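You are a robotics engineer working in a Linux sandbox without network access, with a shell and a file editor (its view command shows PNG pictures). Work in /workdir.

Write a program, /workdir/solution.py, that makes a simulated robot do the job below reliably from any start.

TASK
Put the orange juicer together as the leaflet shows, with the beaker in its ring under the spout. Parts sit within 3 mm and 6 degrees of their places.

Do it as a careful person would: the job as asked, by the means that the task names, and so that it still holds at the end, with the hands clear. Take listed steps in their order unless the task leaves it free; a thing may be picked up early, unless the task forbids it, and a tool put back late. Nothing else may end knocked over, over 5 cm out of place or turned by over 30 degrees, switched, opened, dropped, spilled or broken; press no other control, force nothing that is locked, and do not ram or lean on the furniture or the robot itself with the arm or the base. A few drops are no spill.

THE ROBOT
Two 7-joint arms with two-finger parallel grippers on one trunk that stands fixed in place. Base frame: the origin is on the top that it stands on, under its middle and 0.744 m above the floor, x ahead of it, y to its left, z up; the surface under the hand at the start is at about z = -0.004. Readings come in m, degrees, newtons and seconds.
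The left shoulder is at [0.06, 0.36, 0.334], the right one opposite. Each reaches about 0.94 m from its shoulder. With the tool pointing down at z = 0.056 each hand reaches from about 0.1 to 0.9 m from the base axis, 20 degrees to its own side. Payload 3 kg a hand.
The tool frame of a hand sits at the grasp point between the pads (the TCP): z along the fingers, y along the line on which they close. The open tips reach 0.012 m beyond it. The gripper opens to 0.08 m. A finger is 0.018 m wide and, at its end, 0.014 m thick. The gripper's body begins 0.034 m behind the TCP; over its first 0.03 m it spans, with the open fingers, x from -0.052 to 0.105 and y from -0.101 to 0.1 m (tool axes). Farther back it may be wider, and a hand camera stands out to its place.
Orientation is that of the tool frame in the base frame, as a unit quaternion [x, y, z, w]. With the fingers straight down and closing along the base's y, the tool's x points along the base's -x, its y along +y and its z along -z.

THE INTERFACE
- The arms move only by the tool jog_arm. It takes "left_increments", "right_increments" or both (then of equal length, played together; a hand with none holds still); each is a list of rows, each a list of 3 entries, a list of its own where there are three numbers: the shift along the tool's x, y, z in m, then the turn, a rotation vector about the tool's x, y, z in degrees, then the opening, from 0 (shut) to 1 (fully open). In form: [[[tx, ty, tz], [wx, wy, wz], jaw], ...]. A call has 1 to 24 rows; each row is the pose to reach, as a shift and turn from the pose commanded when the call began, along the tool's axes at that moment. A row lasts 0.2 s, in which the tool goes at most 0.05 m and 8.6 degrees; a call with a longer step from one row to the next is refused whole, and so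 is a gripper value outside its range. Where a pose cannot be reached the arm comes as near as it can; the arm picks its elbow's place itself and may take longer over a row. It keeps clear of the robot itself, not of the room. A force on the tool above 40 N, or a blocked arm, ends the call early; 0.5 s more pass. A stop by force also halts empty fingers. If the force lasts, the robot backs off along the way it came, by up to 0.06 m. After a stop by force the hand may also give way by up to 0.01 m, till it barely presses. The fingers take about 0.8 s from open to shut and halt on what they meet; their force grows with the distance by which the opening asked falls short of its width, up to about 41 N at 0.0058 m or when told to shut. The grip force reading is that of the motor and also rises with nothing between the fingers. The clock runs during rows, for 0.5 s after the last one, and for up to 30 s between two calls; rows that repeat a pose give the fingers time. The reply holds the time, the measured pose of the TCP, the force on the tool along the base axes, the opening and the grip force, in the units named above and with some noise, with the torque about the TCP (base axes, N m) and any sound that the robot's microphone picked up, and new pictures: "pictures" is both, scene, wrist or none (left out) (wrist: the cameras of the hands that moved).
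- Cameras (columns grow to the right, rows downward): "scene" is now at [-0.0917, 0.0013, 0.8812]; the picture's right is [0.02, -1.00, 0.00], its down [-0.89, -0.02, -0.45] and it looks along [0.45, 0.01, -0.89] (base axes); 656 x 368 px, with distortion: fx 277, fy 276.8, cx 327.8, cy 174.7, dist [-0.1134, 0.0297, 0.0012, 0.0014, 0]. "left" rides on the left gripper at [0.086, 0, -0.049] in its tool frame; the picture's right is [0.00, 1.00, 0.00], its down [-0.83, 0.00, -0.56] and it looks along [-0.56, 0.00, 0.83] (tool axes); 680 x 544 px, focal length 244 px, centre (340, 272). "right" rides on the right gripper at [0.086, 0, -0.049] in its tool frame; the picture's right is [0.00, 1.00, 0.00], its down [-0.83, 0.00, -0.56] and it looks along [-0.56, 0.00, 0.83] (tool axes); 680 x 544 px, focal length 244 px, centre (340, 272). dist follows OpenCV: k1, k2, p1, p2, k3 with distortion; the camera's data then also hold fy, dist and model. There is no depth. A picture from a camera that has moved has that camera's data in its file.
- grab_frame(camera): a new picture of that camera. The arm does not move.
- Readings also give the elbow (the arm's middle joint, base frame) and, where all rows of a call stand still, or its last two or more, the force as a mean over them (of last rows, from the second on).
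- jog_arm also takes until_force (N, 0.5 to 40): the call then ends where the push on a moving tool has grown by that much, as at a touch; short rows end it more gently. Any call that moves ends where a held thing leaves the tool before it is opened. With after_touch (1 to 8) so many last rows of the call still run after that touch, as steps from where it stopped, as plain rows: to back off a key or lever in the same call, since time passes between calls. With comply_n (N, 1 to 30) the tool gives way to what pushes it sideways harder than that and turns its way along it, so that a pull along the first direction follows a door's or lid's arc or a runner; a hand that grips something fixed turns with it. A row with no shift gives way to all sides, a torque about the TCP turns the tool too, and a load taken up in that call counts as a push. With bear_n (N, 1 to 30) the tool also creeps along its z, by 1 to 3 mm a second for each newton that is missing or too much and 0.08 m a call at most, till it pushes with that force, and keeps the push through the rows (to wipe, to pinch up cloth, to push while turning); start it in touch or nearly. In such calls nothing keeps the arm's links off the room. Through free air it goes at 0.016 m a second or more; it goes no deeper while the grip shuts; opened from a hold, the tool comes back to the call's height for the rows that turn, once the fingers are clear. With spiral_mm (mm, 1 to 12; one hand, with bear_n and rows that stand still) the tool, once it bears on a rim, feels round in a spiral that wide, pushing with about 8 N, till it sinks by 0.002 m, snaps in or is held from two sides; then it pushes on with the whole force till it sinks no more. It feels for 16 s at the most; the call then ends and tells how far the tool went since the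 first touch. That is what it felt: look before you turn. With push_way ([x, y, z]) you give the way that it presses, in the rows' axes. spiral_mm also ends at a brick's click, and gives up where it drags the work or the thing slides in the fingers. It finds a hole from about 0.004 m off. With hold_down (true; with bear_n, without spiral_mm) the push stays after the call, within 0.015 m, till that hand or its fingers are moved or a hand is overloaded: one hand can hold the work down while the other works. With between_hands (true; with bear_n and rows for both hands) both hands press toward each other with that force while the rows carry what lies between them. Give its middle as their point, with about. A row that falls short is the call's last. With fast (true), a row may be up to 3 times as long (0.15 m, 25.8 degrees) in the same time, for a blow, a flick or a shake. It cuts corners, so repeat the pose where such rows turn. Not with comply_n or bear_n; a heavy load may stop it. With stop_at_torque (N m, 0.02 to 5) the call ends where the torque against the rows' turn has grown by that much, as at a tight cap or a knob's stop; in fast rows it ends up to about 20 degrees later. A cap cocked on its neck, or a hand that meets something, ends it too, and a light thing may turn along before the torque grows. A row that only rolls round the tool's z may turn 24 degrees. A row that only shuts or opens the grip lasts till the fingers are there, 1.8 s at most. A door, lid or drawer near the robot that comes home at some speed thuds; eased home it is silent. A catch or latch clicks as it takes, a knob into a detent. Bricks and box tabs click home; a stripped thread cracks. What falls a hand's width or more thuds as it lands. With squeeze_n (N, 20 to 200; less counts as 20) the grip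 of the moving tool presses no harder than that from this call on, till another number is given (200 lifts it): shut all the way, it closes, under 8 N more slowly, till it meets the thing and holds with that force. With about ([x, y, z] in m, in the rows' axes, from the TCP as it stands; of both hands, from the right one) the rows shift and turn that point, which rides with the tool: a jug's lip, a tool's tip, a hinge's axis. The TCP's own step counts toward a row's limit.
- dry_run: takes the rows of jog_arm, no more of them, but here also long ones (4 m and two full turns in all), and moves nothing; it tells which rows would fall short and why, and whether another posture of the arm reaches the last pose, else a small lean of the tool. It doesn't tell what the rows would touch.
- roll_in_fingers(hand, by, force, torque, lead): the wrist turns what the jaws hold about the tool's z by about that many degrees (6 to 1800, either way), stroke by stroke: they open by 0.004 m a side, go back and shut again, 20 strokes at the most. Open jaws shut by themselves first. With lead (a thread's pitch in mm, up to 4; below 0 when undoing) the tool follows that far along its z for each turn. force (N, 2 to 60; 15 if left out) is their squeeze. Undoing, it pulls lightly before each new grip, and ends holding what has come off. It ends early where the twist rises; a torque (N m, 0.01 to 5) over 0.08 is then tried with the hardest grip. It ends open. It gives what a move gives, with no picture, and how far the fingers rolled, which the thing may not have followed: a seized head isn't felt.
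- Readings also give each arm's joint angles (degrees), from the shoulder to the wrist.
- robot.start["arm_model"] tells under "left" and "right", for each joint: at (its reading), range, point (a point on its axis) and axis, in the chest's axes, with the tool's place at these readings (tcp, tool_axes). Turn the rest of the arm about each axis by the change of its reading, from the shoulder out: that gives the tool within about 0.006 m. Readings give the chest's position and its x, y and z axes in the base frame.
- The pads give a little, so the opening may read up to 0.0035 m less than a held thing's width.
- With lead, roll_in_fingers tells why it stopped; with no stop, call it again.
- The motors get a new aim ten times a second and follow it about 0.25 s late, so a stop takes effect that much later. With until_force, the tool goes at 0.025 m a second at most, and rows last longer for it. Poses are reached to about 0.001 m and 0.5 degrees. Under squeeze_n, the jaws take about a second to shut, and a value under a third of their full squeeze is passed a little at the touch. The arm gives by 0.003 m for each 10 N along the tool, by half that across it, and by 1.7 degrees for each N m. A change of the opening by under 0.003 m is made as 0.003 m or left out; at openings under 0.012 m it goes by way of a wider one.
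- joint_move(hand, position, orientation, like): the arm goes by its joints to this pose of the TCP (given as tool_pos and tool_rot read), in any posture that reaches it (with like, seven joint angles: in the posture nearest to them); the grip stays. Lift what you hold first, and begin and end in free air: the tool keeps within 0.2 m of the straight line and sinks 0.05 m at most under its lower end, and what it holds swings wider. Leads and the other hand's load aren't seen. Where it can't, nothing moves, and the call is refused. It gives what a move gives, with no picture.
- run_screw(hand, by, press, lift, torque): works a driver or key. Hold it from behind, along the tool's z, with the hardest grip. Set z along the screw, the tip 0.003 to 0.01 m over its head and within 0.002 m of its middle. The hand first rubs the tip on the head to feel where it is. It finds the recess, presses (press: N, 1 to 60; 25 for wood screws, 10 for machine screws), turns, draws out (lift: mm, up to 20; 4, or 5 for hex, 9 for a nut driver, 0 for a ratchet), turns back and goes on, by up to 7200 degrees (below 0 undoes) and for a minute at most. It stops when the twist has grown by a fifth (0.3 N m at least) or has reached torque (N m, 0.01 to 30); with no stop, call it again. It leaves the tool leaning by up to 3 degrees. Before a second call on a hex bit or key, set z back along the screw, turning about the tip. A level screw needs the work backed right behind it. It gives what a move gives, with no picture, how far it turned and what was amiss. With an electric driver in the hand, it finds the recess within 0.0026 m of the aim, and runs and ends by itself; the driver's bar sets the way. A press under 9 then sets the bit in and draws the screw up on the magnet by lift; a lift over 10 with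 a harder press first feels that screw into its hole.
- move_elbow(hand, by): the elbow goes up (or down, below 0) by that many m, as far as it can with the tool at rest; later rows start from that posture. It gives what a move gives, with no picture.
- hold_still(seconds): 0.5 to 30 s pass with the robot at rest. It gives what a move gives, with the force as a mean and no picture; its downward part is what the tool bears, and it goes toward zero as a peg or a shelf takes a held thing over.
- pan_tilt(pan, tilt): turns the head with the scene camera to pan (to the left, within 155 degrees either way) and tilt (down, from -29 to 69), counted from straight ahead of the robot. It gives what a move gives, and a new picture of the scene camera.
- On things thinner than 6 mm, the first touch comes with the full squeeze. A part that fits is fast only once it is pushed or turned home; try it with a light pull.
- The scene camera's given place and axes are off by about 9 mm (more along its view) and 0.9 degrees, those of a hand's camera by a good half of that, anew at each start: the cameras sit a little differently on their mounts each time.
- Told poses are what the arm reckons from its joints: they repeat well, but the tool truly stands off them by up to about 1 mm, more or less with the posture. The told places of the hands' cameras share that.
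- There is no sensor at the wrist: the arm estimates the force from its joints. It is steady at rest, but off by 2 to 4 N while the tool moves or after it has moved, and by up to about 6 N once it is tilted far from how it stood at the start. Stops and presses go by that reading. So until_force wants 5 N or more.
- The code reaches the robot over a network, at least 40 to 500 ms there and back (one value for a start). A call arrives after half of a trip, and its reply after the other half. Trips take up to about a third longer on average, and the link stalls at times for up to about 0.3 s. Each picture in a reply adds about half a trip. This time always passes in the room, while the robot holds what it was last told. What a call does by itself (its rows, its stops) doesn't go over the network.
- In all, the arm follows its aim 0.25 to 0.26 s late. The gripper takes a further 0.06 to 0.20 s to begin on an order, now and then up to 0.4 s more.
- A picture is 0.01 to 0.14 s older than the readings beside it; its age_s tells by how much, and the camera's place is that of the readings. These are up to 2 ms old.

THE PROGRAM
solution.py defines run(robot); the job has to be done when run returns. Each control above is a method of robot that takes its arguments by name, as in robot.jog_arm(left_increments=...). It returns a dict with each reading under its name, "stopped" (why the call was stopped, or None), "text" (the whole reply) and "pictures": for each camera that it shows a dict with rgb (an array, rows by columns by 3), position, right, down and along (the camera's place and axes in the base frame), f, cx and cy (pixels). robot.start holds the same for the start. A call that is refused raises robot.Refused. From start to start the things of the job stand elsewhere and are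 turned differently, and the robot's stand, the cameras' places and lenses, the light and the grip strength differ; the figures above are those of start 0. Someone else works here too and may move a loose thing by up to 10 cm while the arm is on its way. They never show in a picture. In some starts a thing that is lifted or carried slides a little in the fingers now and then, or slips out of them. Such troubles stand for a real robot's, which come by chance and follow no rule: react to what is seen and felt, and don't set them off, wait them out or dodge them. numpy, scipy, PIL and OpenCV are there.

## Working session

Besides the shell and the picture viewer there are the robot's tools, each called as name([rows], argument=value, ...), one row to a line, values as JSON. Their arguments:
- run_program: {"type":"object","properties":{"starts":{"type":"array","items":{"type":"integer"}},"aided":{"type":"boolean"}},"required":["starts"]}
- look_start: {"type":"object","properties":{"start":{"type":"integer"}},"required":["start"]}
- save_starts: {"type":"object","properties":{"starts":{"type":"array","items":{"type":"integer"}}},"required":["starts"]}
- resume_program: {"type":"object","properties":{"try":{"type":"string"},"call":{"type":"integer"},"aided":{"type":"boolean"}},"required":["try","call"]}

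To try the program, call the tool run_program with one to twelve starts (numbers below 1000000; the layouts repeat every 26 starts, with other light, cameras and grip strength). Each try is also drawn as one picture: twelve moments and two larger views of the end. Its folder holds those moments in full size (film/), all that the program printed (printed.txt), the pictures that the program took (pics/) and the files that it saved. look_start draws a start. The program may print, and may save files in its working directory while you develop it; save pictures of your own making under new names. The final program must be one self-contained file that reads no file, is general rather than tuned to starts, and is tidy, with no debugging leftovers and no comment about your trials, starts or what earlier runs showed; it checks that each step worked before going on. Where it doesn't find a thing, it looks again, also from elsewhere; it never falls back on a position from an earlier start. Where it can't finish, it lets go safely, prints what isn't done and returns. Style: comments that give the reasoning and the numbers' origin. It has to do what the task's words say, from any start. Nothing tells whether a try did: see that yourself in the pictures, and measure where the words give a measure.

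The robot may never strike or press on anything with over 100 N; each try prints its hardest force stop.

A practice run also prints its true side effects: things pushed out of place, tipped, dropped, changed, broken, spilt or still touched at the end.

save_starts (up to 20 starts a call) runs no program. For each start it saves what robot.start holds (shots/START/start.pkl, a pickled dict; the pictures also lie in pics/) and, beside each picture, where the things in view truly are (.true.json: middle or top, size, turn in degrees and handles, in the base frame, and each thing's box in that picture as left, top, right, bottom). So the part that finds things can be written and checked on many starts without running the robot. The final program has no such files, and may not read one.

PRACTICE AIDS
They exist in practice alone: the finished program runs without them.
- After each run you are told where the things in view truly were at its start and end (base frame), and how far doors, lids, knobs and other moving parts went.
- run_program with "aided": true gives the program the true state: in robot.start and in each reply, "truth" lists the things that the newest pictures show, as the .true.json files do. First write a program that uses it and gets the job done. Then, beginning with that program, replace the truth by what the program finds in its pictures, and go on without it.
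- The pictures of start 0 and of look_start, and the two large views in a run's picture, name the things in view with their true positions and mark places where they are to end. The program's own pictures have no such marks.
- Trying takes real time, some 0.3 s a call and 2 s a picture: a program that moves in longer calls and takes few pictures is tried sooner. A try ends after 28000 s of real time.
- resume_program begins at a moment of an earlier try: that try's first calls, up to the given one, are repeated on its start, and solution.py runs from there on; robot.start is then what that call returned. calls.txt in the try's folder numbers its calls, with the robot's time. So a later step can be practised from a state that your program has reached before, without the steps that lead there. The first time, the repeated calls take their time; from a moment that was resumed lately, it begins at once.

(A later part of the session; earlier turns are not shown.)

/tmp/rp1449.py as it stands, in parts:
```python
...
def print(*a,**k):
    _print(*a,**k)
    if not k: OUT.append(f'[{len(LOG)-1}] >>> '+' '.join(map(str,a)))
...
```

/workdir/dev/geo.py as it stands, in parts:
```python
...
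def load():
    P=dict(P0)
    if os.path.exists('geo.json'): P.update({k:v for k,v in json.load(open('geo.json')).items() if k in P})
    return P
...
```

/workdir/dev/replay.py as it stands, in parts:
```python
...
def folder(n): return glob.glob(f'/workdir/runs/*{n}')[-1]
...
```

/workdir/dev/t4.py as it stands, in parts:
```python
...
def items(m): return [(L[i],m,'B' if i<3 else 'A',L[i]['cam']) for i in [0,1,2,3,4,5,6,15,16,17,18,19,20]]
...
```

```bash
cd /workdir; tail -n +13 runs/018_start0/dev.txt
```

```text
[38] PLAN beaker 2 [(1.6, 'right', 0), (1.8, 'left', 0)] cpu 0 t 62.20
[43]    follow base 1 True [0.92] moved 0.3 err [-0.6 -1.1  0.6] yaw -0.2
[43]    follow beaker 1 True [0.72] moved 0.2 err [-0.3 -0.2  0.6]
[46]    follow base 1 True [0.89] moved 0.2 err [-0.7 -0.9  0.6] yaw -0.3
[46]    follow beaker 1 True [0.76] moved 0.2 err [-0.2 -0.   0.6]
[49]    follow beaker 1 True [0.74] moved 0.0 err [-0.2 -0.1  0.6]
[54]    grip 0.79 0.69 change [-0.2  0.2 -0.  -0.1  0.1 -0. ] w 56.30 err [-0.4 -0.4 -0. ]
[59]    grip 0.90 0.78 change [-0.  -0.3  0.5 -0.1 -0.1 -0.1] w 56.30 err [-0.1  0.   0.2] tilt 0.2/0
[59]    follow base 1 True [0.62, 0.62, 0.29, 0.24] moved 0.8 err [ 0.1 -0.7  0.6] yaw -0.1
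[62]    grip 0.91 0.79 change [-0.1  0.1 -0.2  0.1  0.1 -0.1] w 56.30 err [-0.7 -0.5  0.1] tilt 0.3/0
[62]    follow base 1 True [0.6, 0.6, 0.28, 0.25] moved 0.4 err [-0.3 -0.5  0.6] yaw -0.2
[64]    lower [ 1.   0.6 -0.9] F [ 0.5 -1.5  2.3]
[69]    follow base 1 True [0.7, 0.7, 0.15, 0.13] moved 1.2 err [ 1.  -0.9  0.6] yaw -0.0
[69] PLAN spindle 2 [(1.5, 'right', 0), (4.5, 'left', 0)] cpu 0 t 130.90
[75]    follow base 1 True [0.76] moved 0.9 err [ 0.3 -0.4  0.6] yaw -0.0
[75]    follow spindle 1 True [0.45, 0.19, 0.47, 0.2] moved 0.8 err [0.2 0.6 0.6] yaw -2.4
[78]    follow spindle 1 True [0.62, 0.58, 0.4, 0.07] moved 0.3 err [-0.1  0.5  0.6] yaw -0.9
[81]    follow spindle 1 True [0.73] moved 0.1 err [-0.   0.4  0.6] yaw -0.3
[86]    grip 0.72 0.66 change [ 0.4  0.  -0.5  0.1 -0.1 -0.1] w 12.00 err [0.  0.6 1.1] yaw -0.4 tilt 0.3/0
[90]    grip 0.43 0.49 change [  1.1  -0.1 -11.3  -0.5  -4.2  -0. ] w 12.00 err [-1.8 -0.2 12.7] yaw 0.2 tilt 4.1/0
[90]    follow base 1 True [0.84] moved 0.3 err [ 0.1 -0.6  0.6] yaw -0.0
[93]    grip 0.64 0.60 change [ 0.6  0.1 -0.2  0.1  0.7 -0. ] w 12.00 err [ 0.  -0.3 13.2] yaw 0.1 tilt 0.3/3
[93]    follow base 1 True [0.79] moved 0.1 err [ 0.1 -0.7  0.6] yaw -0.1
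[94] >>> Trying again: the right hand did not arrive: stopped in row 1 (right hand): the force on the tool changed by as much as was asked; the commanded pose now lies on the row's line, as far along as the tool got.
[98]    lower [  28.5 -144.9  -88.2] F [ 0.2 -0.6  0.4]
[133]    follow base 8 True [0.81] moved 0.1 err [ 0.2 -0.6  0.6] yaw -0.2
[133]    follow spindle 8 True [0.52, 0.38, 0.38, 0.4] moved 1.2 err [ 0.3 -0.1  0.6] yaw -4.2
[133] PLAN spindle 2 [(1.3, 'right', 0), (2.1, 'left', 0)] cpu 0 t 230.70
[138]    follow spindle 1 True [0.49, 0.49, 0.43, 0.13] moved 1.0 err [-0.6 -0.6  0.6] yaw 4.5
[141]    follow spindle 1 True [0.51, 0.52, 0.45, 0.29] moved 0.1 err [-0.4 -0.7  0.6] yaw 2.6
[144]    follow spindle 1 True [0.61, 0.61, 0.18, 0.35] moved 0.2 err [-0.1 -0.7  0.6] yaw 1.4
[149]    grip 0.64 0.56 change [ 0.3  0.1 -0.  -0.2 -1.6  0.1] w 12.00 err [-0.3  1.4  0.7] yaw -0.4 tilt 1.8/0
[154]    grip 0.51 0.48 change [ 0.3  0.2  0.  -0.  -0.1  0. ] w 12.00 err [ 0.8 -0.4  1.3] yaw -0.5 tilt 0.1/2
[154]    follow base 1 True [0.82] moved 0.3 err [ 0.4 -0.7  0.6] yaw -0.1
[157]    grip 0.59 0.53 change [-0.4 -0.2 -0.1 -0.   0.3 -0.1] w 12.00 err [-0.4 -0.1  1.3] yaw 0.1 tilt 0.1/2
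[157]    follow base 1 True [0.83] moved 0.7 err [-0.2 -0.5  0.6] yaw -0.1
[159]    lower [0.1 0.2 0.2] F [ 0.  -1.3  0.2]
[164]    follow base 1 True [0.78] moved 0.2 err [ 0.3 -0.5  0.6] yaw -0.1
[164] PLAN bowl 56 [(1.6, 'left', 0), (1.6, 'left', 0)] cpu 1 t 278.50
[168]    travel right True 4 [-130.   -8.    0.  132.    0.   56.    0.]
[175]    follow bowl 1 True [0.82] moved 1.5 err [0.1 1.3 0.6] yaw -0.4
[178]    follow bowl 1 True [0.76] moved 0.3 err [0.3 1.5 0.6] yaw -1.8
[181]    follow bowl 1 True [0.73] moved 0.4 err [0.  1.8 0.6] yaw -0.4
[186]    grip 0.71 0.61 change [-0.1 -0.1  0.5 -0.6 -0.1 -0.1] w 4.00 err [0.4 1.3 1.2] yaw 0.6 tilt 0.9/1
[191]    grip 0.78 0.68 change [0.8 0.2 0.  0.1 0.1 0. ] w 4.00 err [1.4 0.3 0.9] yaw -0.1 tilt 0.3/0
[191]    follow base 1 True [0.86] moved 1.4 err [ 1.7 -0.8  0.6] yaw -0.1
[194]    grip 0.74 0.64 change [-0.1 -0.1 -0.1 -0.1 -0.   0. ] w 4.00 err [ 1.3 -0.1  0.9] yaw -0.2 tilt 0.2/0
[194]    follow base 1 True [0.75] moved 0.8 err [ 1.9 -0.   0.6] yaw -0.3
[196]    lower [ 0.7 -1.  -0.4] F [-0.5  1.2 -1.6]
[201]    follow base 1 True [0.72] moved 1.4 err [ 1.8 -1.6  0.6] yaw 0.5
[201] PLAN strainer 2 [(2.4, 'left', 0), (5.4, 'right', 0)] cpu 0 t 335.60
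[206]    follow strainer 1 True [0.73] moved 1.4 err [ 1.6 -0.1  0.6]
[209]    follow strainer 1 True [0.64, 0.65, 0.23, 0.2] moved 0.2 err [1.7 0.1 0.6]
[212]    follow strainer 1 True [0.6, 0.58, 0.25, 0.25] moved 0.2 err [1.8 0.  0.6]
[217]    grip 0.73 0.63 change [-0.1  0.1 -0.5 -0.  -0.3  0. ] w 30.20 err [1.3 0.1 0.9]
[222]    grip 0.71 0.62 change [ 0.3  0.  -0.  -0.1 -0.  -0. ] w 30.20 err [1.2 0.  1.5]
[222]    follow base 1 True [0.83] moved 0.1 err [ 1.8 -1.5  0.6] yaw 0.5
[225]    grip 0.73 0.64 change [-0.2 -0.2 -0.1  0.  -0.   0. ] w 30.20 err [1.  0.2 1.1]
[225]    follow base 1 True [0.87] moved 0.2 err [ 1.7 -1.3  0.6] yaw 0.5
[227]    lower [-0.3 -0.2  0.6] F [-1.3 -0.4  0.2]
[232]    follow base 1 True [0.68, 0.68, 0.08, 0.55] moved 0.3 err [ 1.8 -1.6  0.6] yaw 0.6
[232] PLAN lemon cone 1 [(3.3, 'right', 0)] cpu 0 t 375.20
[236]    travel left True 4 [-130.   -8.    0.  132.    0.   56.    0.]
[241]    travel right True 4 [ 78.  39.  -1. 101.   1.  40. -35.]
[244]    follow lemon cone 1 True [0.76] moved 0.9 err [-0.2  0.4  0.6]
[247]    follow lemon cone 1 True [0.72] moved 0.4 err [-0.1  0.1  0.6]
[250]    follow lemon cone 1 True [0.64, 0.66, 0.24, 0.19] moved 0.4 err [-0.6  0.3  0.6]
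[255]    grip 0.87 0.75 change [ 0.9  0.1 -0.5 -0.1 -0.1  0. ] w 40.50 err [-0.5 -0.7  0.9] tilt 0.2/0
[260]    grip 0.72 0.56 change [-0.2  0.5  0.1 -0.1  0.   0. ] w 40.50 err [-0.1 -0.5  0.2]
[260]    follow base 1 True [0.74] moved 1.4 err [ 0.5 -2.1  0.6] yaw 0.6
[263]    grip 0.80 0.64 change [ 0.3 -0.3  0.   0.   0.1 -0. ] w 40.50 err [ 0.4 -0.3  0.9]
[263]    follow base 1 True [0.7] moved 0.2 err [ 0.6 -1.9  0.6] yaw 0.7
[265]    lower [ 0.1  0.3 -0.1] F [-0.3 -0.9  1.1]
[270]    follow base 1 True [0.82] moved 0.2 err [ 0.5 -1.8  0.6] yaw 0.6
[270] PLAN orange cone 2 [(1.9, 'right', 0), (3.6, 'left', 0)] cpu 0 t 433.10
[276]    follow orange cone 1 True [0.79] moved 1.0 err [ 0.2 -0.3  0.6]
[279]    follow orange cone 1 True [0.82] moved 0.1 err [ 0.2 -0.4  0.6]
[282]    follow orange cone 1 True [0.77] moved 0.2 err [ 0.3 -0.1  0.6]
[287]    grip 0.90 0.76 change [-0.   0.   0.2 -0.   0.2 -0. ] w 56.80 err [ 0.6 -0.1  0.3]
[292]    grip 0.82 0.71 change [-0.2 -0.   0.5 -0.4  0.5 -0. ] w 56.80 err [ 0.2 -0.5  0.2] tilt 0.5/0
[292]    follow base 1 True [0.78] moved 0.2 err [ 0.6 -1.7  0.6] yaw 0.6
[295]    grip 0.88 0.74 change [-0.3  0.  -0.  -0.1  0.7 -0. ] w 56.80 err [-0.1 -0.7  0.4] tilt 1.1/0
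[295]    follow base 1 True [0.81] moved 0.3 err [ 0.5 -1.9  0.6] yaw 0.6
[297]    lower [-0.1  0.7 -0.5] F [-0.2 -1.6  0.3]
[302]    follow base 1 True [0.83] moved 0.2 err [ 0.3 -1.7  0.6] yaw 0.5
[302] PLAN cover 2 [(0.8, 'right', 0), (2.3, 'left', 0)] cpu 0 t 472.70
[308]    follow cover 1 True [0.66, 0.67, 0.34, 0.27] moved 0.4 err [0.1 0.6 0.6]
[311]    follow cover 1 True [0.62, 0.62, 0.3, 0.19] moved 0.5 err [0.5 0.3 0.6]
[314]    follow cover 1 True [0.58, 0.62, 0.22, 0.28] moved 0.6 err [ 0.6 -0.   0.6]
[319]    grip 0.66 0.58 change [-0.3 -0.1  0.6 -0.   0.2  0. ] w 25.00 err [ 0.4 -0.2 -0.4] tilt 0.2/0
[324]    grip 0.53 0.46 change [-0.3  0.2 -0.3  0.  -0.1  0. ] w 25.00 err [-0.1 -0.3  0.4]
[324]    follow base 1 True [0.73] moved 0.2 err [ 0.5 -1.7  0.6] yaw 0.5
[327]    grip 0.63 0.55 change [ 0.2  0.1  0.  -0.   0.1  0. ] w 25.00 err [0.4 0.  0.1]
[327]    follow base 1 True [0.71] moved 0.3 err [ 0.7 -1.9  0.6] yaw 0.5
[329]    lower [-0.3  0.4  0.7] F [ 1.  -2.7  0.9]
[334]    follow base 1 True [0.77] moved 0.6 err [ 0.7 -1.3  0.6] yaw 0.2
[338]    travel right True 4 [-130.   -8.    0.  132.    0.   56.    0.]
[338] >>> The juicer is put together.
[338] END cpu 61.01
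```

View /workdir/runs/018_start0/film.png

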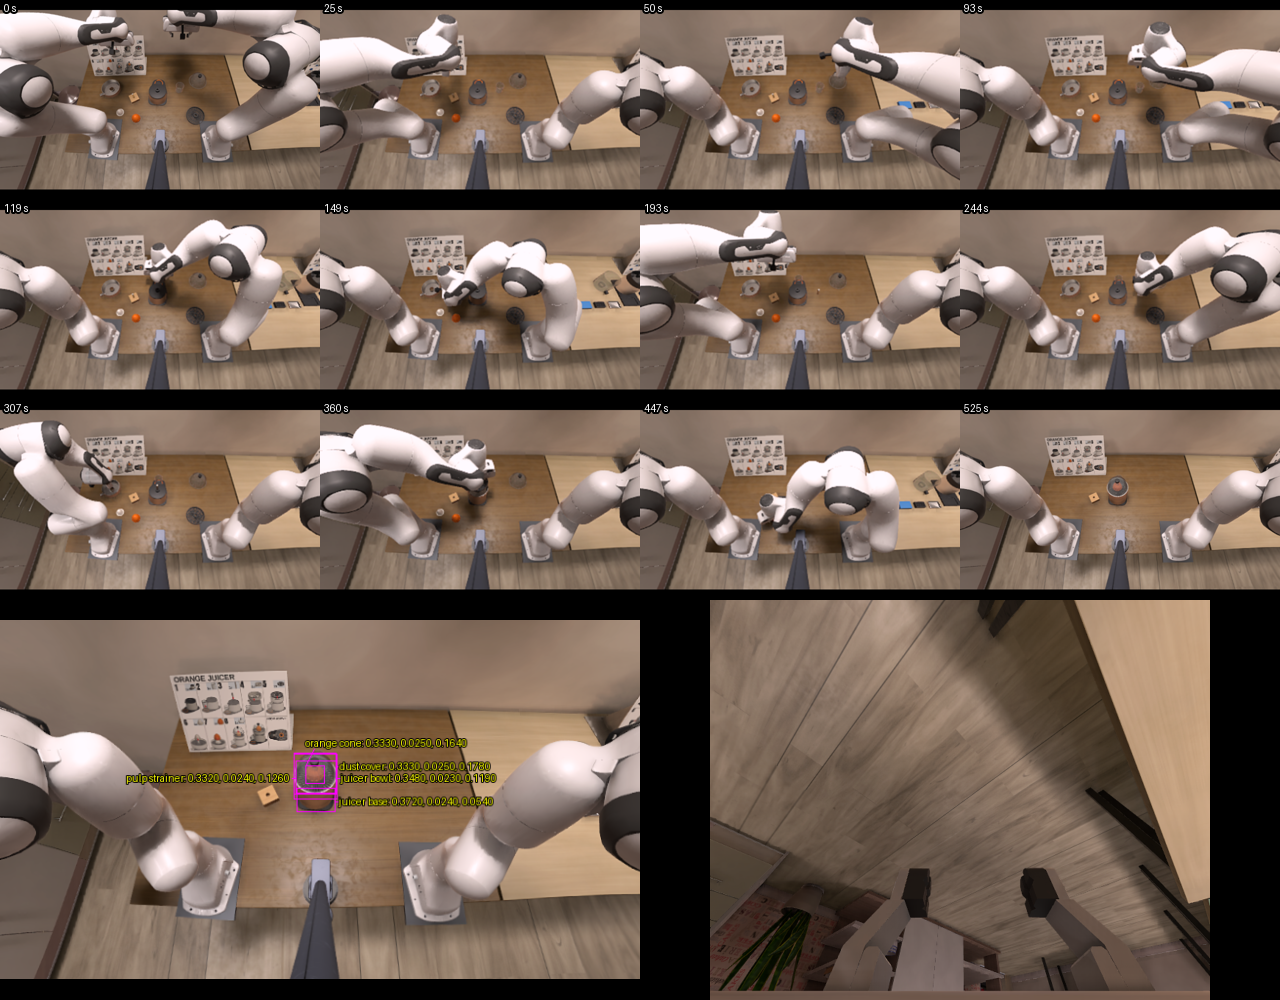

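run_program(starts=[53,54,55,56,57,58,59,60,61,62,63,64], aided=true)

```text
start 53: the program ran to its end; ended at 440 s after 235 calls; force stops 0; side effects: none; picture: runs/019_start53/film.png
truly, at the start (base frame, m): juicer base middle [0.534, 0.061, 0.051], turned 92.0 degrees; juice beaker middle [0.295, 0.071, 0.03], turned -64.0 degrees; drive spindle middle [0.304, 0.188, 0.033], turned -56.0 degrees; juicer bowl middle [0.278, 0.435, 0.015], turned -137.0 degrees; pulp strainer middle [0.119, -0.165, 0.001], turned -168.0 degrees; lemon cone middle [0.441, 0.188, 0.014], turned -11.0 degrees; orange cone middle [0.321, -0.158, 0.02], turned -26.0 degrees; dust cover middle [0.546, -0.199, 0.037], turned -172.0 degrees; leaflet middle [0.578, 0.474, 0.126], turned -92.0 degrees
truly, at the end (base frame, m): juicer base middle [0.534, 0.061, 0.051], turned 92.0 degrees; juice beaker middle [0.603, 0.064, 0.04], turned -111.0 degrees; drive spindle middle [0.304, 0.188, 0.033], turned -56.0 degrees; juicer bowl middle [0.278, 0.435, 0.015], turned -137.0 degrees; pulp strainer middle [0.119, -0.165, 0.001], turned -168.0 degrees; lemon cone middle [0.441, 0.188, 0.014], turned -11.0 degrees; orange cone middle [0.321, -0.158, 0.02], turned -26.0 degrees; dust cover middle [0.546, -0.199, 0.037], turned -172.0 degrees; cooling block middle [0.248, -0.678, 0.003], turned -91.0 degrees
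Trying again: the beaker slipped out of the fingers.
Not done: not found: beaker.

start 54: the program ran to its end; ended at 431 s after 228 calls; force stops 0; side effects: none; picture: runs/019_start54/film.png
truly, at the start (base frame, m): juicer base middle [0.328, 0.091, 0.049], turned -84.0 degrees; juice beaker middle [0.138, 0.058, 0.028], turned 127.0 degrees; drive spindle middle [0.282, 0.223, 0.031], turned -101.0 degrees; juicer bowl middle [0.265, 0.419, 0.013], turned 119.0 degrees; pulp strainer middle [0.208, -0.184, -0.001], turned -90.0 degrees; lemon cone middle [0.412, 0.238, 0.012], turned -6.0 degrees; orange cone middle [0.265, -0.056, 0.018], turned -44.0 degrees; dust cover middle [0.502, -0.131, 0.035], turned -120.0 degrees; leaflet middle [0.598, 0.38, 0.124], turned -87.0 degrees; spindle holder middle [0.282, 0.223, 0.003], turned -101.0 degrees
truly, at the end (base frame, m): juicer base middle [0.328, 0.091, 0.049], turned -84.0 degrees; juice beaker middle [0.196, 0.079, 0.033], turned -24.0 degrees; drive spindle middle [0.282, 0.223, 0.031], turned -101.0 degrees; juicer bowl middle [0.265, 0.419, 0.013], turned 119.0 degrees; pulp strainer middle [0.208, -0.184, -0.001], turned -90.0 degrees; lemon cone middle [0.412, 0.238, 0.012], turned -6.0 degrees; orange cone middle [0.265, -0.056, 0.018], turned -44.0 degrees; dust cover middle [0.502, -0.131, 0.035], turned -120.0 degrees
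Trying again: the beaker slipped out of the fingers.
Not done: not found: beaker.

start 55: the program ran to its end; ended at 718 s after 372 calls; force stops 0; side effects: none; picture: runs/019_start55/film.png
truly, at the start (base frame, m): juicer base middle [0.346, 0.163, 0.056], turned -109.0 degrees; juice beaker middle [0.52, -0.123, 0.036], turned -132.0 degrees; drive spindle middle [0.157, 0.244, 0.038], turned -67.0 degrees; juicer bowl middle [0.326, 0.526, 0.021], turned -18.0 degrees; pulp strainer middle [0.184, -0.228, 0.006], turned -109.0 degrees; lemon cone middle [0.289, 0.318, 0.02], turned -82.0 degrees; orange cone middle [0.538, 0.024, 0.025], turned 29.0 degrees; dust cover middle [0.376, -0.074, 0.042], turned -176.0 degrees; leaflet middle [0.602, 0.411, 0.131], turned -90.0 degrees
truly, at the end (base frame, m): juicer base middle [0.346, 0.163, 0.056], turned -109.0 degrees; juice beaker middle [0.281, 0.187, 0.046], turned 33.0 degrees; drive spindle middle [0.157, 0.244, 0.038], turned -67.0 degrees; juicer bowl middle [0.326, 0.526, 0.021], turned -18.0 degrees; pulp strainer middle [0.184, -0.228, 0.006], turned -109.0 degrees; lemon cone middle [0.289, 0.318, 0.02], turned -82.0 degrees; orange cone middle [0.538, 0.024, 0.025], turned 29.0 degrees; dust cover middle [0.376, -0.074, 0.042], turned -176.0 degrees
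Trying again: the right hand can't get to the spindle.
Trying again: the right hand can't get to the spindle.
Trying again: the right hand can't get to the spindle.
Trying again: the right hand can't get to the spindle.
Trying again: the right hand can't get to the spindle.
Trying again: the right hand can't get to the spindle.
Trying again: the right hand can't get to the spindle.
Trying again: the right hand can't get to the spindle.
Not done: the spindle did not go in.

start 56: the program ran to its end; ended at 936 s after 541 calls; force stops 0; side effects: none; picture: runs/019_start56/film.png
truly, at the start (base frame, m): juicer base middle [0.399, 0.016, 0.056], turned 13.0 degrees; juice beaker middle [0.19, -0.175, 0.036], turned 64.0 degrees; drive spindle middle [0.176, 0.112, 0.038], turned -109.0 degrees; juicer bowl middle [0.345, 0.317, 0.021], turned -129.0 degrees; pulp strainer middle [0.284, -0.349, 0.006], turned -90.0 degrees; lemon cone middle [0.089, 0.208, 0.02], turned -39.0 degrees; orange cone middle [0.561, -0.053, 0.025], turned -12.0 degrees; dust cover middle [0.541, -0.348, 0.042], turned -92.0 degrees; leaflet middle [0.571, 0.286, 0.131], turned -85.0 degrees; spindle holder middle [0.176, 0.112, 0.01], turned -109.0 degrees
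truly, at the end (base frame, m): juicer base middle [0.399, 0.016, 0.056], turned 13.0 degrees; juice beaker middle [0.416, -0.052, 0.046], turned -98.0 degrees; drive spindle middle [0.391, 0.055, 0.134], turned -107.0 degrees; juicer bowl middle [0.395, 0.039, 0.121], turned 14.0 degrees; pulp strainer middle [0.392, 0.055, 0.128], turned 146.0 degrees; lemon cone middle [0.089, 0.208, 0.02], turned -31.0 degrees; orange cone middle [0.561, -0.053, 0.025], turned -12.0 degrees; dust cover middle [0.541, -0.348, 0.042], turned -92.0 degrees; spindle holder middle [0.176, 0.112, 0.01], turned -109.0 degrees
Trying again: the right hand can't bring the strainer to its seat.
Trying again: the jaws shut to 0.0509 m on the lemon cone.
Trying again: the right hand can't get to the lemon cone.
Trying again: the right hand can't get to the lemon cone.
Trying again: the right hand can't get to the lemon cone.
Trying again: the right hand can't get to the lemon cone.
Trying again: the right hand can't get to the lemon cone.
Trying again: the right hand can't get to the lemon cone.
Trying again: the right hand can't get to the lemon cone.
Not done: the lemon cone did not go in.

start 57: the program ran to its end; ended at 559 s after 341 calls; force stops 0; side effects: none; picture: runs/019_start57/film.png
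truly, at the start (base frame, m): juicer base middle [0.426, 0.055, 0.052], turned 175.0 degrees; juice beaker middle [0.231, -0.002, 0.032], turned 100.0 degrees; drive spindle middle [0.301, 0.106, 0.034], turned -60.0 degrees; juicer bowl middle [0.36, 0.36, 0.017], turned -124.0 degrees; pulp strainer middle [0.223, -0.135, 0.002], turned 167.0 degrees; lemon cone middle [0.192, 0.177, 0.016], turned 30.0 degrees; orange cone middle [0.211, -0.282, 0.021], turned 53.0 degrees; dust cover middle [0.531, -0.192, 0.038], turned -12.0 degrees; leaflet middle [0.623, 0.285, 0.127], turned -92.0 degrees; spindle holder middle [0.301, 0.106, 0.006], turned -60.0 degrees
truly, at the end (base frame, m): juicer base middle [0.426, 0.055, 0.052], turned 175.0 degrees; juice beaker middle [0.433, 0.123, 0.042], turned 68.0 degrees; juicer bowl middle [0.425, 0.029, 0.117], turned 175.0 degrees; pulp strainer middle [0.423, 0.015, 0.124], turned -141.0 degrees; orange cone middle [0.424, 0.014, 0.162], turned 78.0 degrees; dust cover middle [0.424, 0.015, 0.176], turned -82.0 degrees
The juicer is put together.

start 58: the program ran to its end; ended at 881 s after 541 calls; force stops 0; side effects: none; picture: runs/019_start58/film.png
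truly, at the start (base frame, m): juicer base middle [0.33, 0.075, 0.056], turned 55.0 degrees; juice beaker middle [0.535, 0.071, 0.035], turned 76.0 degrees; drive spindle middle [0.348, 0.298, 0.038], turned -105.0 degrees; juicer bowl middle [0.27, 0.454, 0.02], turned -107.0 degrees; pulp strainer middle [0.173, -0.178, 0.006], turned -42.0 degrees; lemon cone middle [0.217, 0.287, 0.019], turned 66.0 degrees; orange cone middle [0.405, -0.127, 0.025], turned 106.0 degrees; dust cover middle [0.549, -0.264, 0.042], turned 123.0 degrees; leaflet middle [0.566, 0.416, 0.13], turned -85.0 degrees; spindle holder middle [0.348, 0.298, 0.01], turned -105.0 degrees
truly, at the end (base frame, m): juicer base middle [0.33, 0.075, 0.056], turned 55.0 degrees; juice beaker middle [0.387, 0.036, 0.045], turned 179.0 degrees; drive spindle middle [0.297, 0.099, 0.133], turned -124.0 degrees; juicer bowl middle [0.31, 0.089, 0.12], turned 55.0 degrees; pulp strainer middle [0.298, 0.099, 0.128], turned 58.0 degrees; lemon cone middle [0.297, 0.099, 0.157], turned -2.0 degrees; orange cone middle [0.298, 0.1, 0.166], turned 154.0 degrees; dust cover middle [0.297, 0.098, 0.18], turned 180.0 degrees
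Trying again: the left hand can't bring the bowl to its seat.
Trying again: the right hand can't bring the strainer to its seat.
Trying again: the right hand can't bring the strainer to its seat.
Trying again: the right hand did not arrive: None.
The juicer is put together.

start 59: the program ran to its end; ended at 213 s after 146 calls; force stops 0; side effects: oj bowl is still touched; picture: runs/019_start59/film.png
truly, at the start (base frame, m): juicer base middle [0.339, 0.055, 0.049], turned -124.0 degrees; juice beaker middle [0.424, 0.234, 0.029], turned 167.0 degrees; drive spindle middle [0.16, 0.192, 0.031], turned -106.0 degrees; juicer bowl middle [0.234, 0.473, 0.014], turned -115.0 degrees; pulp strainer middle [0.297, -0.3, -0.001], turned 36.0 degrees; lemon cone middle [0.124, 0.081, 0.013], turned 82.0 degrees; orange cone middle [0.162, -0.015, 0.018], turned 73.0 degrees; dust cover middle [0.575, -0.166, 0.035], turned -180.0 degrees; leaflet middle [0.58, 0.35, 0.124], turned -89.0 degrees
truly, at the end (base frame, m): juicer base middle [0.339, 0.055, 0.049], turned -124.0 degrees; juice beaker middle [0.282, 0.093, 0.039], turned -8.0 degrees; drive spindle middle [0.372, 0.033, 0.126], turned -124.0 degrees; juicer bowl middle [0.444, 0.464, 0.298], turned -102.0 degrees; pulp strainer middle [0.297, -0.3, -0.001], turned 36.0 degrees; lemon cone middle [0.124, 0.081, 0.013], turned 82.0 degrees; orange cone middle [0.162, -0.015, 0.018], turned 73.0 degrees; dust cover middle [0.575, -0.166, 0.035], turned -180.0 degrees; leaflet middle [0.58, 0.35, 0.124], turned -89.0 degrees
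Trying again: the left hand can't bring the bowl to its seat.
Not done: there is no room to put the bowl down.

start 60: the program ran to its end; ended at 1092 s after 479 calls; force stops 0; side effects: none; picture: runs/019_start60/film.png
truly, at the start (base frame, m): juicer base middle [0.543, 0.014, 0.05], turned 89.0 degrees; juice beaker middle [0.188, -0.04, 0.03], turned -32.0 degrees; drive spindle middle [0.254, 0.089, 0.032], turned -122.0 degrees; juicer bowl middle [0.309, 0.391, 0.015], turned 118.0 degrees; pulp strainer middle [0.057, -0.191, 0.0], turned 175.0 degrees; lemon cone middle [0.258, 0.189, 0.014], turned -178.0 degrees; orange cone middle [0.405, -0.288, 0.019], turned -5.0 degrees; dust cover middle [0.389, -0.161, 0.036], turned -89.0 degrees; leaflet middle [0.616, 0.308, 0.125], turned -96.0 degrees; spindle holder middle [0.254, 0.089, 0.004], turned -122.0 degrees
truly, at the end (base frame, m): juicer base middle [0.543, 0.014, 0.05], turned 89.0 degrees; juice beaker middle [0.328, 0.0, 0.03], turned 74.0 degrees; drive spindle middle [0.254, 0.089, 0.032], turned -122.0 degrees; juicer bowl middle [0.309, 0.391, 0.015], turned 118.0 degrees; pulp strainer middle [0.057, -0.191, 0.0], turned 175.0 degrees; lemon cone middle [0.258, 0.189, 0.014], turned -178.0 degrees; orange cone middle [0.405, -0.288, 0.019], turned -5.0 degrees; dust cover middle [0.389, -0.161, 0.036], turned -89.0 degrees; spindle holder middle [0.254, 0.089, 0.004], turned -122.0 degrees
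Trying again: the left hand can't bring the beaker to its seat.
Trying again: the right hand can't bring the beaker to its seat.
Trying again: the right hand can't bring the beaker to its seat.
Trying again: the right hand can't bring the beaker to its seat.
Trying again: the right hand can't bring the beaker to its seat.
Trying again: the right hand can't bring the beaker to its seat.
Trying again: the right hand can't bring the beaker to its seat.
Trying again: the right hand can't bring the beaker to its seat.
Not done: the beaker did not go in.

start 61: the program ran to its end; ended at 554 s after 316 calls; force stops 0; side effects: oj strainer is still touched; picture: runs/019_start61/film.png
truly, at the start (base frame, m): juicer base middle [0.203, 0.174, 0.05], turned -91.0 degrees; juice beaker middle [0.438, 0.105, 0.03], turned -18.0 degrees; drive spindle middle [0.222, 0.337, 0.032], turned -95.0 degrees; juicer bowl middle [0.341, 0.395, 0.015], turned 3.0 degrees; pulp strainer middle [0.152, -0.2, 0.0], turned 4.0 degrees; orange cone middle [0.473, 0.013, 0.019], turned 50.0 degrees; dust cover middle [0.418, -0.236, 0.036], turned -87.0 degrees; leaflet middle [0.563, 0.448, 0.125], turned -87.0 degrees; spindle holder middle [0.222, 0.337, 0.004], turned -95.0 degrees
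truly, at the end (base frame, m): juicer base middle [0.203, 0.175, 0.05], turned -92.0 degrees; juice beaker middle [0.134, 0.177, 0.04], turned 129.0 degrees; drive spindle middle [0.243, 0.174, 0.127], turned -152.0 degrees; juicer bowl middle [0.227, 0.175, 0.115], turned -92.0 degrees; pulp strainer middle [0.332, 0.142, 0.41], turned -36.0 degrees; lemon cone middle [0.189, 0.482, 0.014], turned -16.0 degrees; orange cone middle [0.473, 0.013, 0.019], turned 50.0 degrees; dust cover middle [0.418, -0.236, 0.036], turned -87.0 degrees
Trying again: the right hand can't get to the spindle.
Trying again: the right hand can't get to the spindle.
Trying again: the right hand did not arrive: None.
Trying again: the right hand can't bring the strainer to its seat.
Not done: there is no room to put the strainer down.

start 62: the program ran to its end; ended at 848 s after 472 calls; force stops 0; side effects: none; picture: runs/019_start62/film.png
truly, at the start (base frame, m): juicer base middle [0.353, 0.009, 0.058], turned -78.0 degrees; juice beaker middle [0.167, -0.134, 0.037], turned 173.0 degrees; drive spindle middle [0.167, 0.097, 0.04], turned -70.0 degrees; juicer bowl middle [0.288, 0.318, 0.022], turned -63.0 degrees; pulp strainer middle [0.264, -0.362, 0.008], turned 113.0 degrees; lemon cone middle [0.023, 0.169, 0.021], turned 24.0 degrees; orange cone middle [0.489, -0.129, 0.027], turned -3.0 degrees; dust cover middle [0.505, -0.33, 0.044], turned -26.0 degrees; leaflet middle [0.571, 0.223, 0.132], turned -83.0 degrees
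truly, at the end (base frame, m): juicer base middle [0.353, 0.009, 0.058], turned -78.0 degrees; juice beaker middle [0.285, -0.006, 0.047], turned -96.0 degrees; drive spindle middle [0.392, 0.017, 0.135], turned -138.0 degrees; juicer bowl middle [0.378, 0.015, 0.122], turned -78.0 degrees; pulp strainer middle [0.264, -0.362, 0.008], turned 113.0 degrees; lemon cone middle [0.023, 0.169, 0.021], turned 24.0 degrees; orange cone middle [0.489, -0.129, 0.027], turned -3.0 degrees; dust cover middle [0.505, -0.33, 0.044], turned -26.0 degrees; spindle holder middle [0.167, 0.097, 0.012], turned -70.0 degrees
Trying again: the left hand can't get to the strainer.
Trying again: the left hand can't get to the strainer.
Trying again: the left hand can't get to the strainer.
Trying again: the left hand can't get to the strainer.
Trying again: the left hand can't get to the strainer.
Trying again: the left hand can't get to the strainer.
Trying again: the left hand can't get to the strainer.
Trying again: the left hand can't get to the strainer.
Not done: the strainer did not go in.

start 63: the program ran to its end; ended at 177 s after 91 calls; force stops 0; side effects: none; picture: runs/019_start63/film.png
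truly, at the start (base frame, m): juicer base middle [0.303, -0.089, 0.051], turned -89.0 degrees; juice beaker middle [0.398, -0.251, 0.03], turned 24.0 degrees; drive spindle middle [0.215, 0.048, 0.033], turned -76.0 degrees; juicer bowl middle [0.276, 0.308, 0.015], turned -109.0 degrees; pulp strainer middle [0.259, -0.395, 0.001], turned -171.0 degrees; lemon cone middle [0.316, 0.055, 0.014], turned -23.0 degrees; orange cone middle [0.566, 0.013, 0.02], turned -60.0 degrees; dust cover middle [0.608, -0.259, 0.037], turned -128.0 degrees; leaflet middle [0.591, 0.288, 0.125], turned -88.0 degrees; spindle holder middle [0.215, 0.048, 0.005], turned -76.0 degrees
truly, at the end (base frame, m): juicer base middle [0.303, -0.089, 0.051], turned -89.0 degrees; juice beaker middle [0.234, -0.091, 0.04], turned 58.0 degrees; drive spindle middle [0.215, 0.048, 0.033], turned -76.0 degrees; juicer bowl middle [0.276, 0.308, 0.015], turned -109.0 degrees; pulp strainer middle [0.259, -0.395, 0.001], turned -171.0 degrees; lemon cone middle [0.316, 0.055, 0.014], turned -23.0 degrees; orange cone middle [0.566, 0.013, 0.02], turned -60.0 degrees; dust cover middle [0.608, -0.259, 0.037], turned -128.0 degrees; spindle holder middle [0.215, 0.048, 0.005], turned -76.0 degrees; leaflet middle [0.591, 0.288, 0.125], turned -88.0 degrees
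Not done: no hand reaches the spindle.

start 64: the program ran to its end; ended at 593 s after 374 calls; force stops 0; side effects: none; picture: runs/019_start64/film.png
truly, at the start (base frame, m): juicer base middle [0.378, -0.018, 0.057], turned 169.0 degrees; juice beaker middle [0.546, -0.1, 0.037], turned 5.0 degrees; drive spindle middle [0.169, 0.016, 0.039], turned -75.0 degrees; juicer bowl middle [0.37, 0.251, 0.022], turned -65.0 degrees; pulp strainer middle [0.253, -0.449, 0.007], turned -3.0 degrees; lemon cone middle [0.132, 0.204, 0.021], turned 174.0 degrees; orange cone middle [0.397, -0.205, 0.026], turned 161.0 degrees; dust cover middle [0.56, -0.396, 0.043], turned -21.0 degrees; leaflet middle [0.599, 0.172, 0.132], turned -94.0 degrees
truly, at the end (base frame, m): juicer base middle [0.379, -0.018, 0.057], turned 169.0 degrees; juice beaker middle [0.392, 0.05, 0.047], turned 148.0 degrees; drive spindle middle [0.371, -0.057, 0.134], turned -70.0 degrees; juicer bowl middle [0.374, -0.043, 0.122], turned 169.0 degrees; pulp strainer middle [0.371, -0.057, 0.129], turned -140.0 degrees; lemon cone middle [0.371, -0.057, 0.159], turned 172.0 degrees; orange cone middle [0.371, -0.057, 0.167], turned -38.0 degrees; dust cover middle [0.371, -0.057, 0.181], turned 31.0 degrees
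Trying again: the right hand can't bring the strainer to its seat.
The juicer is put together.
```

```bash
cd /workdir/runs; for s in 55 56 58 59 60 61 62 64; do echo "== $s"; grep -E "REFUSED|STOPPED|CANNOT|False|>>>|PLAN" 019_start$s/dev.txt | grep -B4 ">>> Try" | cut -c1-230 | head -8; done; grep -h "STOPPED" 019*/dev.txt | cut -c1-250
```

```text
== 55
[37] PLAN beaker 2 [(1.7, 'right', 0), (5.0, 'left', 0)] cpu 0 t 56.60
[68] PLAN spindle 2 [(4.2, 'right', 15), (4.6, 'right', 15)] cpu 0 t 129.50
[73]    CANNOT SLIDE right hand would fall short: row 1, 2, 3 (row 1: the arm would meet the robot's body; short by 0.012 m and 0.0 degrees; no clear posture reaches the last pose from here; it does with the tool turned by [2.0, 1
[73] >>> Trying again: the right hand can't get to the spindle.
[107] PLAN spindle 2 [(4.3, 'right', 15), (4.6, 'right', 15)] cpu 0 t 194.20
[110]    CANNOT SLIDE right hand would fall short: row 1, 2, 3 (row 1: the arm would meet the robot's body; short by 0.012 m and 0.0 degrees; no clear posture reaches the last pose from here; it does with the tool turned by [2.0, 
[110] >>> Trying again: the right hand can't get to the spindle.
[145] PLAN spindle 2 [(4.3, 'right', 15), (4.7, 'right', 15)] cpu 0 t 276.20
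== 56
[160] REFUSED joint_move it found no way there; nothing moved
[160]    travel right False 1 [ 46.   6.   5. 129.  -1.  45. -81.]
[161] REFUSED joint_move it found no way there; nothing moved
[161]    travel right False 1 [ 45.   6.   7. 129.  -1.  45. -36.]
[161] >>> Trying again: the right hand can't bring the strainer to its seat.
[203] PLAN strainer 2 [(2.2, 'left', 0), (3.0, 'right', 0)] cpu 0 t 343.70
[238] PLAN lemon cone 5 [(4.0, 'right', 15), (4.4, 'right', 15)] cpu 0 t 401.60
[261] >>> Trying again: the jaws shut to 0.0509 m on the lemon cone.
== 58
[142] REFUSED joint_move it found no way there; nothing moved
[143] REFUSED joint_move it found no way there; nothing moved
[144] REFUSED joint_move it found no way there; nothing moved
[144]    travel left False 6 [  50.  -17.    5.  153.    1.   44. -132.]
[144] >>> Trying again: the left hand can't bring the bowl to its seat.
--
[246] REFUSED joint_move it found no way there; nothing moved
[246]    travel right False 1 [ 55.   4.   7. 132.  -1.  44. -52.]
== 59
[123] REFUSED joint_move it found no way there; nothing moved
[124] REFUSED joint_move it found no way there; nothing moved
[125] REFUSED joint_move it found no way there; nothing moved
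[125]    travel left False 6 [ 30. -12.   8. 149.   3.  42.  18.]
[125] >>> Trying again: the left hand can't bring the bowl to its seat.
== 60
[37] PLAN beaker 10 [(100.6, 'left', 0), (101.5, 'left', 15)] cpu 0 t 74.40
[57] >>> Trying again: the left hand can't bring the beaker to its seat.
[93] PLAN beaker 10 [(100.5, 'right', 0), (100.5, 'left', 0)] cpu 0 t 219.70
[109] >>> Trying again: the right hand can't bring the beaker to its seat.
[148] PLAN beaker 10 [(100.5, 'right', 0), (100.5, 'left', 0)] cpu 0 t 348.40
[164] >>> Trying again: the right hand can't bring the beaker to its seat.
[204] PLAN beaker 10 [(100.5, 'right', 0), (100.5, 'left', 0)] cpu 0 t 474.00
[220] >>> Trying again: the right hand can't bring the beaker to its seat.
== 61
[36] PLAN beaker 2 [(2.1, 'right', 0), (5.9, 'left', 0)] cpu 0 t 57.10
[42] PLAN beaker 2 [(2.2, 'right', 0), (6.5, 'left', 0)] cpu 0 t 93.70
[75] PLAN spindle 1 [(5.5, 'right', 28)] cpu 0 t 139.40
[79]    CANNOT SLIDE right hand would fall short: row 1, 2, 3 (row 1: the arm would meet the robot's body; short by 0.016 m and 0.0 degrees; no clear posture reaches the last pose from here; it does with the tool turned by [-6.0, 
[79] >>> Trying again: the right hand can't get to the spindle.
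[114] PLAN spindle 3 [(5.5, 'right', 28), (5.7, 'right', 15)] cpu 0 t 205.90
[117]    CANNOT SLIDE right hand would fall short: row 1, 2, 3 (row 1: the arm would meet the robot's body; short by 0.016 m and 0.0 degrees; no clear posture reaches the last pose from here; it does with the tool turned by [-5.0,
[117] >>> Trying again: the right hand can't get to the spindle.
== 62
[153] REFUSED joint_move it found no way there; nothing moved
[153]    travel left False 1 [74. 53.  1. 73. -1. 54. 45.]
[154] REFUSED joint_move it found no way there; nothing moved
[154]    travel left False 1 [ 74.  53.   1.  73.  -1.  54. -45.]
[154] >>> Trying again: the left hand can't get to the strainer.
--
[194] REFUSED joint_move it found no way there; nothing moved
[194]    travel left False 1 [74. 54.  0. 73. -0. 54. 45.]
== 64
[186] REFUSED joint_move it found no way there; nothing moved
[187] REFUSED joint_move it found no way there; nothing moved
[188] REFUSED joint_move it found no way there; nothing moved
[188]    travel right False 5 [  49.  -10.   -5.  149.   -1.   41. -169.]
[188] >>> Trying again: the right hand can't bring the strainer to its seat.
[58] STOPPED jog_arm stopped in row 4 (right hand): the held thing left the tool; the commanded pose is now the measured one
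[53] STOPPED joint_move stopped (right hand): the held thing left the tool; the commanded pose is now the measured one
[124] STOPPED jog_arm stopped in row 10 (right hand): it sank and bears again, or is held from two sides; the commanded pose is now the measured one
[129] STOPPED jog_arm stopped in row 10 (right hand): it sank and bears again, or is held from two sides; the commanded pose is now the measured one
[283] STOPPED jog_arm stopped in row 10 (right hand): it sank and bears again, or is held from two sides; the commanded pose is now the measured one
[101] STOPPED jog_arm stopped in row 10 (right hand): it sank and bears again, or is held from two sides; the commanded pose is now the measured one
[299] STOPPED jog_arm stopped in row 10 (right hand): it sank and bears again, or is held from two sides; the commanded pose is now the measured one
```

```bash
cd /workdir/dev; cat > calls.py <<'E'
import sys,pickle,numpy as np
from replay import folder
L=pickle.load(open(folder(sys.argv[1])+'/log.pkl','rb')); sd=sys.argv[4]; nm=sys.argv[5] if len(sys.argv)>5 else '@'
for i in range(int(sys.argv[2]),int(sys.argv[3])+1):
    c,a,r=L[i]
    if isinstance(r,str): print(i,c,np.round(a.get('position',0),3),np.round(a.get('like',0)),r); continue
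    t=[(x['centre'],x['yaw'],x['tilt']) for x in r.get('truth',[]) if nm in x['name']]
    print(i,c,{k:(len(v) if 'incr' in k else v) for k,v in a.items() if k not in('position','orientation','like','hand','camera','seconds')},*[r.get(k) for k in ('time',sd+'_tool_pos',sd+'_grip_width',sd+'_force')+((sd+'_joint angles',) if nm=='q' else ()) if k in r],*t,(r.get('stopped') or '')[:70], r['text'][:400] if c=='dry_run' else '')
E
python3 calls.py 019_start53 49 60 right beaker; python3 calls.py 019_start54 48 55 right beaker; python3 calls.py 019_start54 60 90 right beaker | grep grab | tail -2;  python3 calls.py 019_start55 72 73 right q;  python3 calls.py 019_start56 155 161 right q; python3 calls.py 019_start62 150 154 left q;  python3 calls.py 019_start59 117 121 left q
```

```text
49 jog_arm {'right_increments': 2, 'squeeze_n': 40} 104.8 [0.2948, 0.07, 0.0632] 0.0567 [0.5, -0.9, 1.2] ([0.295, 0.07, 0.03], -64.0, 0)  
50 jog_arm {'right_increments': 5} 106.5 [0.2954, 0.0701, 0.1328] 0.0567 [1.6, -1.0, -0.5] ([0.296, 0.071, 0.098], -64.0, 0)  
51 hold_still {} 107.6 [0.2954, 0.0701, 0.1326] 0.0567 [1.7, -0.8, -0.4] ([0.296, 0.071, 0.098], -64.0, 0)  
52 grab_frame {} ([0.296, 0.071, 0.098], -64.0, 0)  
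53 joint_move {} 110.5 [0.5509, 0.0416, 0.4002] 0.0567 [1.8, 0.1, -0.7] ([0.56, 0.049, 0.367], -78.0, 18)  
54 joint_move {} 112.5 [0.6277, 0.065, 0.1355] 0.0567 [1.7, -0.6, 0.3] ([0.628, 0.065, 0.1], -93.0, 0)  
55 dry_run {'right_increments': 3} ([0.628, 0.065, 0.1], -93.0, 0)  every row is in reach
56 hold_still {} 113.8 [0.6277, 0.065, 0.1353] 0.0567 [1.7, -0.5, 0.2] ([0.628, 0.065, 0.1], -93.0, 0)  
57 grab_frame {} ([0.628, 0.065, 0.1], -93.0, 0)  
58 jog_arm {'right_increments': 4, 'until_force': 10} 117.8 [0.6068, 0.0639, 0.0941] 0.0387 [3.5, 0.0, -1.2] ([0.603, 0.064, 0.04], -111.0, 0) stopped in row 4 (right hand): the held thing left the tool; the comma 
59 hold_still {} 118.9 [0.6068, 0.0638, 0.094] 0.0 [3.5, -0.1, -1.3] ([0.603, 0.064, 0.04], -111.0, 0)  
60 jog_arm {'right_increments': 4} 120.3 [0.6066, 0.0635, 0.144] 0.0 [1.1, -1.6, 0.6] ([0.603, 0.064, 0.04], -111.0, 0)  
48 jog_arm {'right_increments': 2, 'until_force': 10} 97.3 [0.1381, 0.0577, 0.0609] 0.076 [0.4, -1.9, -0.8] ([0.138, 0.058, 0.028], 127.0, 0)  
49 jog_arm {'right_increments': 2, 'squeeze_n': 40} 99.2 [0.1382, 0.0577, 0.0609] 0.0569 [0.4, -2.1, -0.7] ([0.138, 0.058, 0.029], 127.0, 0)  
50 jog_arm {'right_increments': 5} 100.7 [0.1376, 0.0576, 0.1301] 0.0569 [-0.9, -0.1, -2.5] ([0.138, 0.058, 0.098], 127.0, 0)  
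51 hold_still {} 101.8 [0.1377, 0.0576, 0.1298] 0.0569 [-0.9, -0.1, -2.5] ([0.138, 0.058, 0.098], 127.0, 0)  
52 grab_frame {} ([0.138, 0.058, 0.098], 127.0, 0)  
53 joint_move {} 106.3 [0.2057, 0.0771, 0.1305] 0.0086 [1.9, 0.4, -0.8] ([0.195, 0.078, 0.033], -24.0, 14) stopped (right hand): the held thing left the tool; the commanded pose 
54 jog_arm {'right_increments': 4} 107.7 [0.2055, 0.0772, 0.1809] 0.0 [0.6, 0.1, -0.6] ([0.196, 0.079, 0.033], -24.0, 13)  
55 joint_move {} 109.8 [0.5, -0.1906, 0.2094] 0.0 [-0.7, 0.2, -0.8] ([0.196, 0.079, 0.033], -24.0, 13)  
85 grab_frame {} ([0.196, 0.079, 0.033], -24.0, 13)  
88 grab_frame {} ([0.196, 0.079, 0.033], -24.0, 13)  
72 joint_move {} 135.9 [0.1557, 0.2456, 0.1287] 0.0399 [1.8, -2.9, 0.0] [76.1, 23.9, 4.6, 124.5, -4.2, 16.8, 0.4]  
73 dry_run {'right_increments': 3}  right hand would fall short: row 1, 2, 3 (row 1: the arm would meet the robot's body; short by 0.012 m and 0.0 degrees; no clear posture reaches the last pose from here; it does with the tool turned by [2.0, 14.0, 4.0] degrees about the base axes)
155 hold_still {} 265.8 [0.2835, -0.3488, 0.0867] 0.0304 [1.6, 0.3, -1.8] [-49.7, 11.6, 63.2, 159.1, 146.1, -18.5, -121.2]  
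156 grab_frame {}  
157 joint_move {} 268.3 [0.4652, -0.2802, 0.177] 0.0304 [2.3, -1.1, -3.2] [-28.8, -1.0, 57.3, 151.1, 109.2, -11.8, -108.6]  
158 joint_move [0.392 0.055 0.217] [ 46.   6.   6. 129.  -1.  45. -66.] it found no way there; nothing moved
159 joint_move [0.392 0.055 0.217] [ 45.   6.   6. 129.  -1.  45. -51.] it found no way there; nothing moved
160 joint_move [0.392 0.055 0.217] [ 46.   6.   5. 129.  -1.  45. -81.] it found no way there; nothing moved
161 joint_move [0.392 0.055 0.217] [ 45.   6.   7. 129.  -1.  45. -36.] it found no way there; nothing moved
150 joint_move {} 278.4 [0.3662, -0.3632, 0.3306] 0.0554 [0.7, 0.5, 0.1] [57.9, 39.8, 12.5, 64.6, -3.1, 64.2, 16.4]  
151 joint_move [ 0.263 -0.361  0.088] [74. 53.  1. 73. -1. 54. 15.] it found no way there; nothing moved
152 joint_move [ 0.263 -0.361  0.088] [74. 53.  1. 73. -1. 54. 30.] it found no way there; nothing moved
153 joint_move [ 0.263 -0.361  0.088] [74. 53.  1. 73. -1. 54. 45.] it found no way there; nothing moved
154 joint_move [ 0.263 -0.361  0.088] [ 74.  53.   1.  73.  -1.  54. -45.] it found no way there; nothing moved
117 jog_arm {'left_increments': 5} 199.7 [0.2581, 0.5323, 0.0999] 0.0038 [1.6, 2.2, -5.2] [9.1, 14.5, -59.3, 151.8, -147.9, -23.9, 91.0]  
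118 hold_still {} 200.7 [0.2581, 0.5323, 0.1] 0.0038 [1.5, 2.1, -5.1] [9.0, 14.4, -59.2, 151.8, -147.9, -23.9, 91.0]  
119 grab_frame {}  
120 joint_move {} 203.4 [0.445, 0.5224, 0.2816] 0.0038 [1.4, 2.2, -3.6] [5.6, -20.1, -43.9, 148.3, -138.4, -10.7, 96.4]  
121 joint_move [0.515 0.199 0.284] [ 24. -15.  -4. 149. -20.  28.  43.] it found no way there; nothing moved
```

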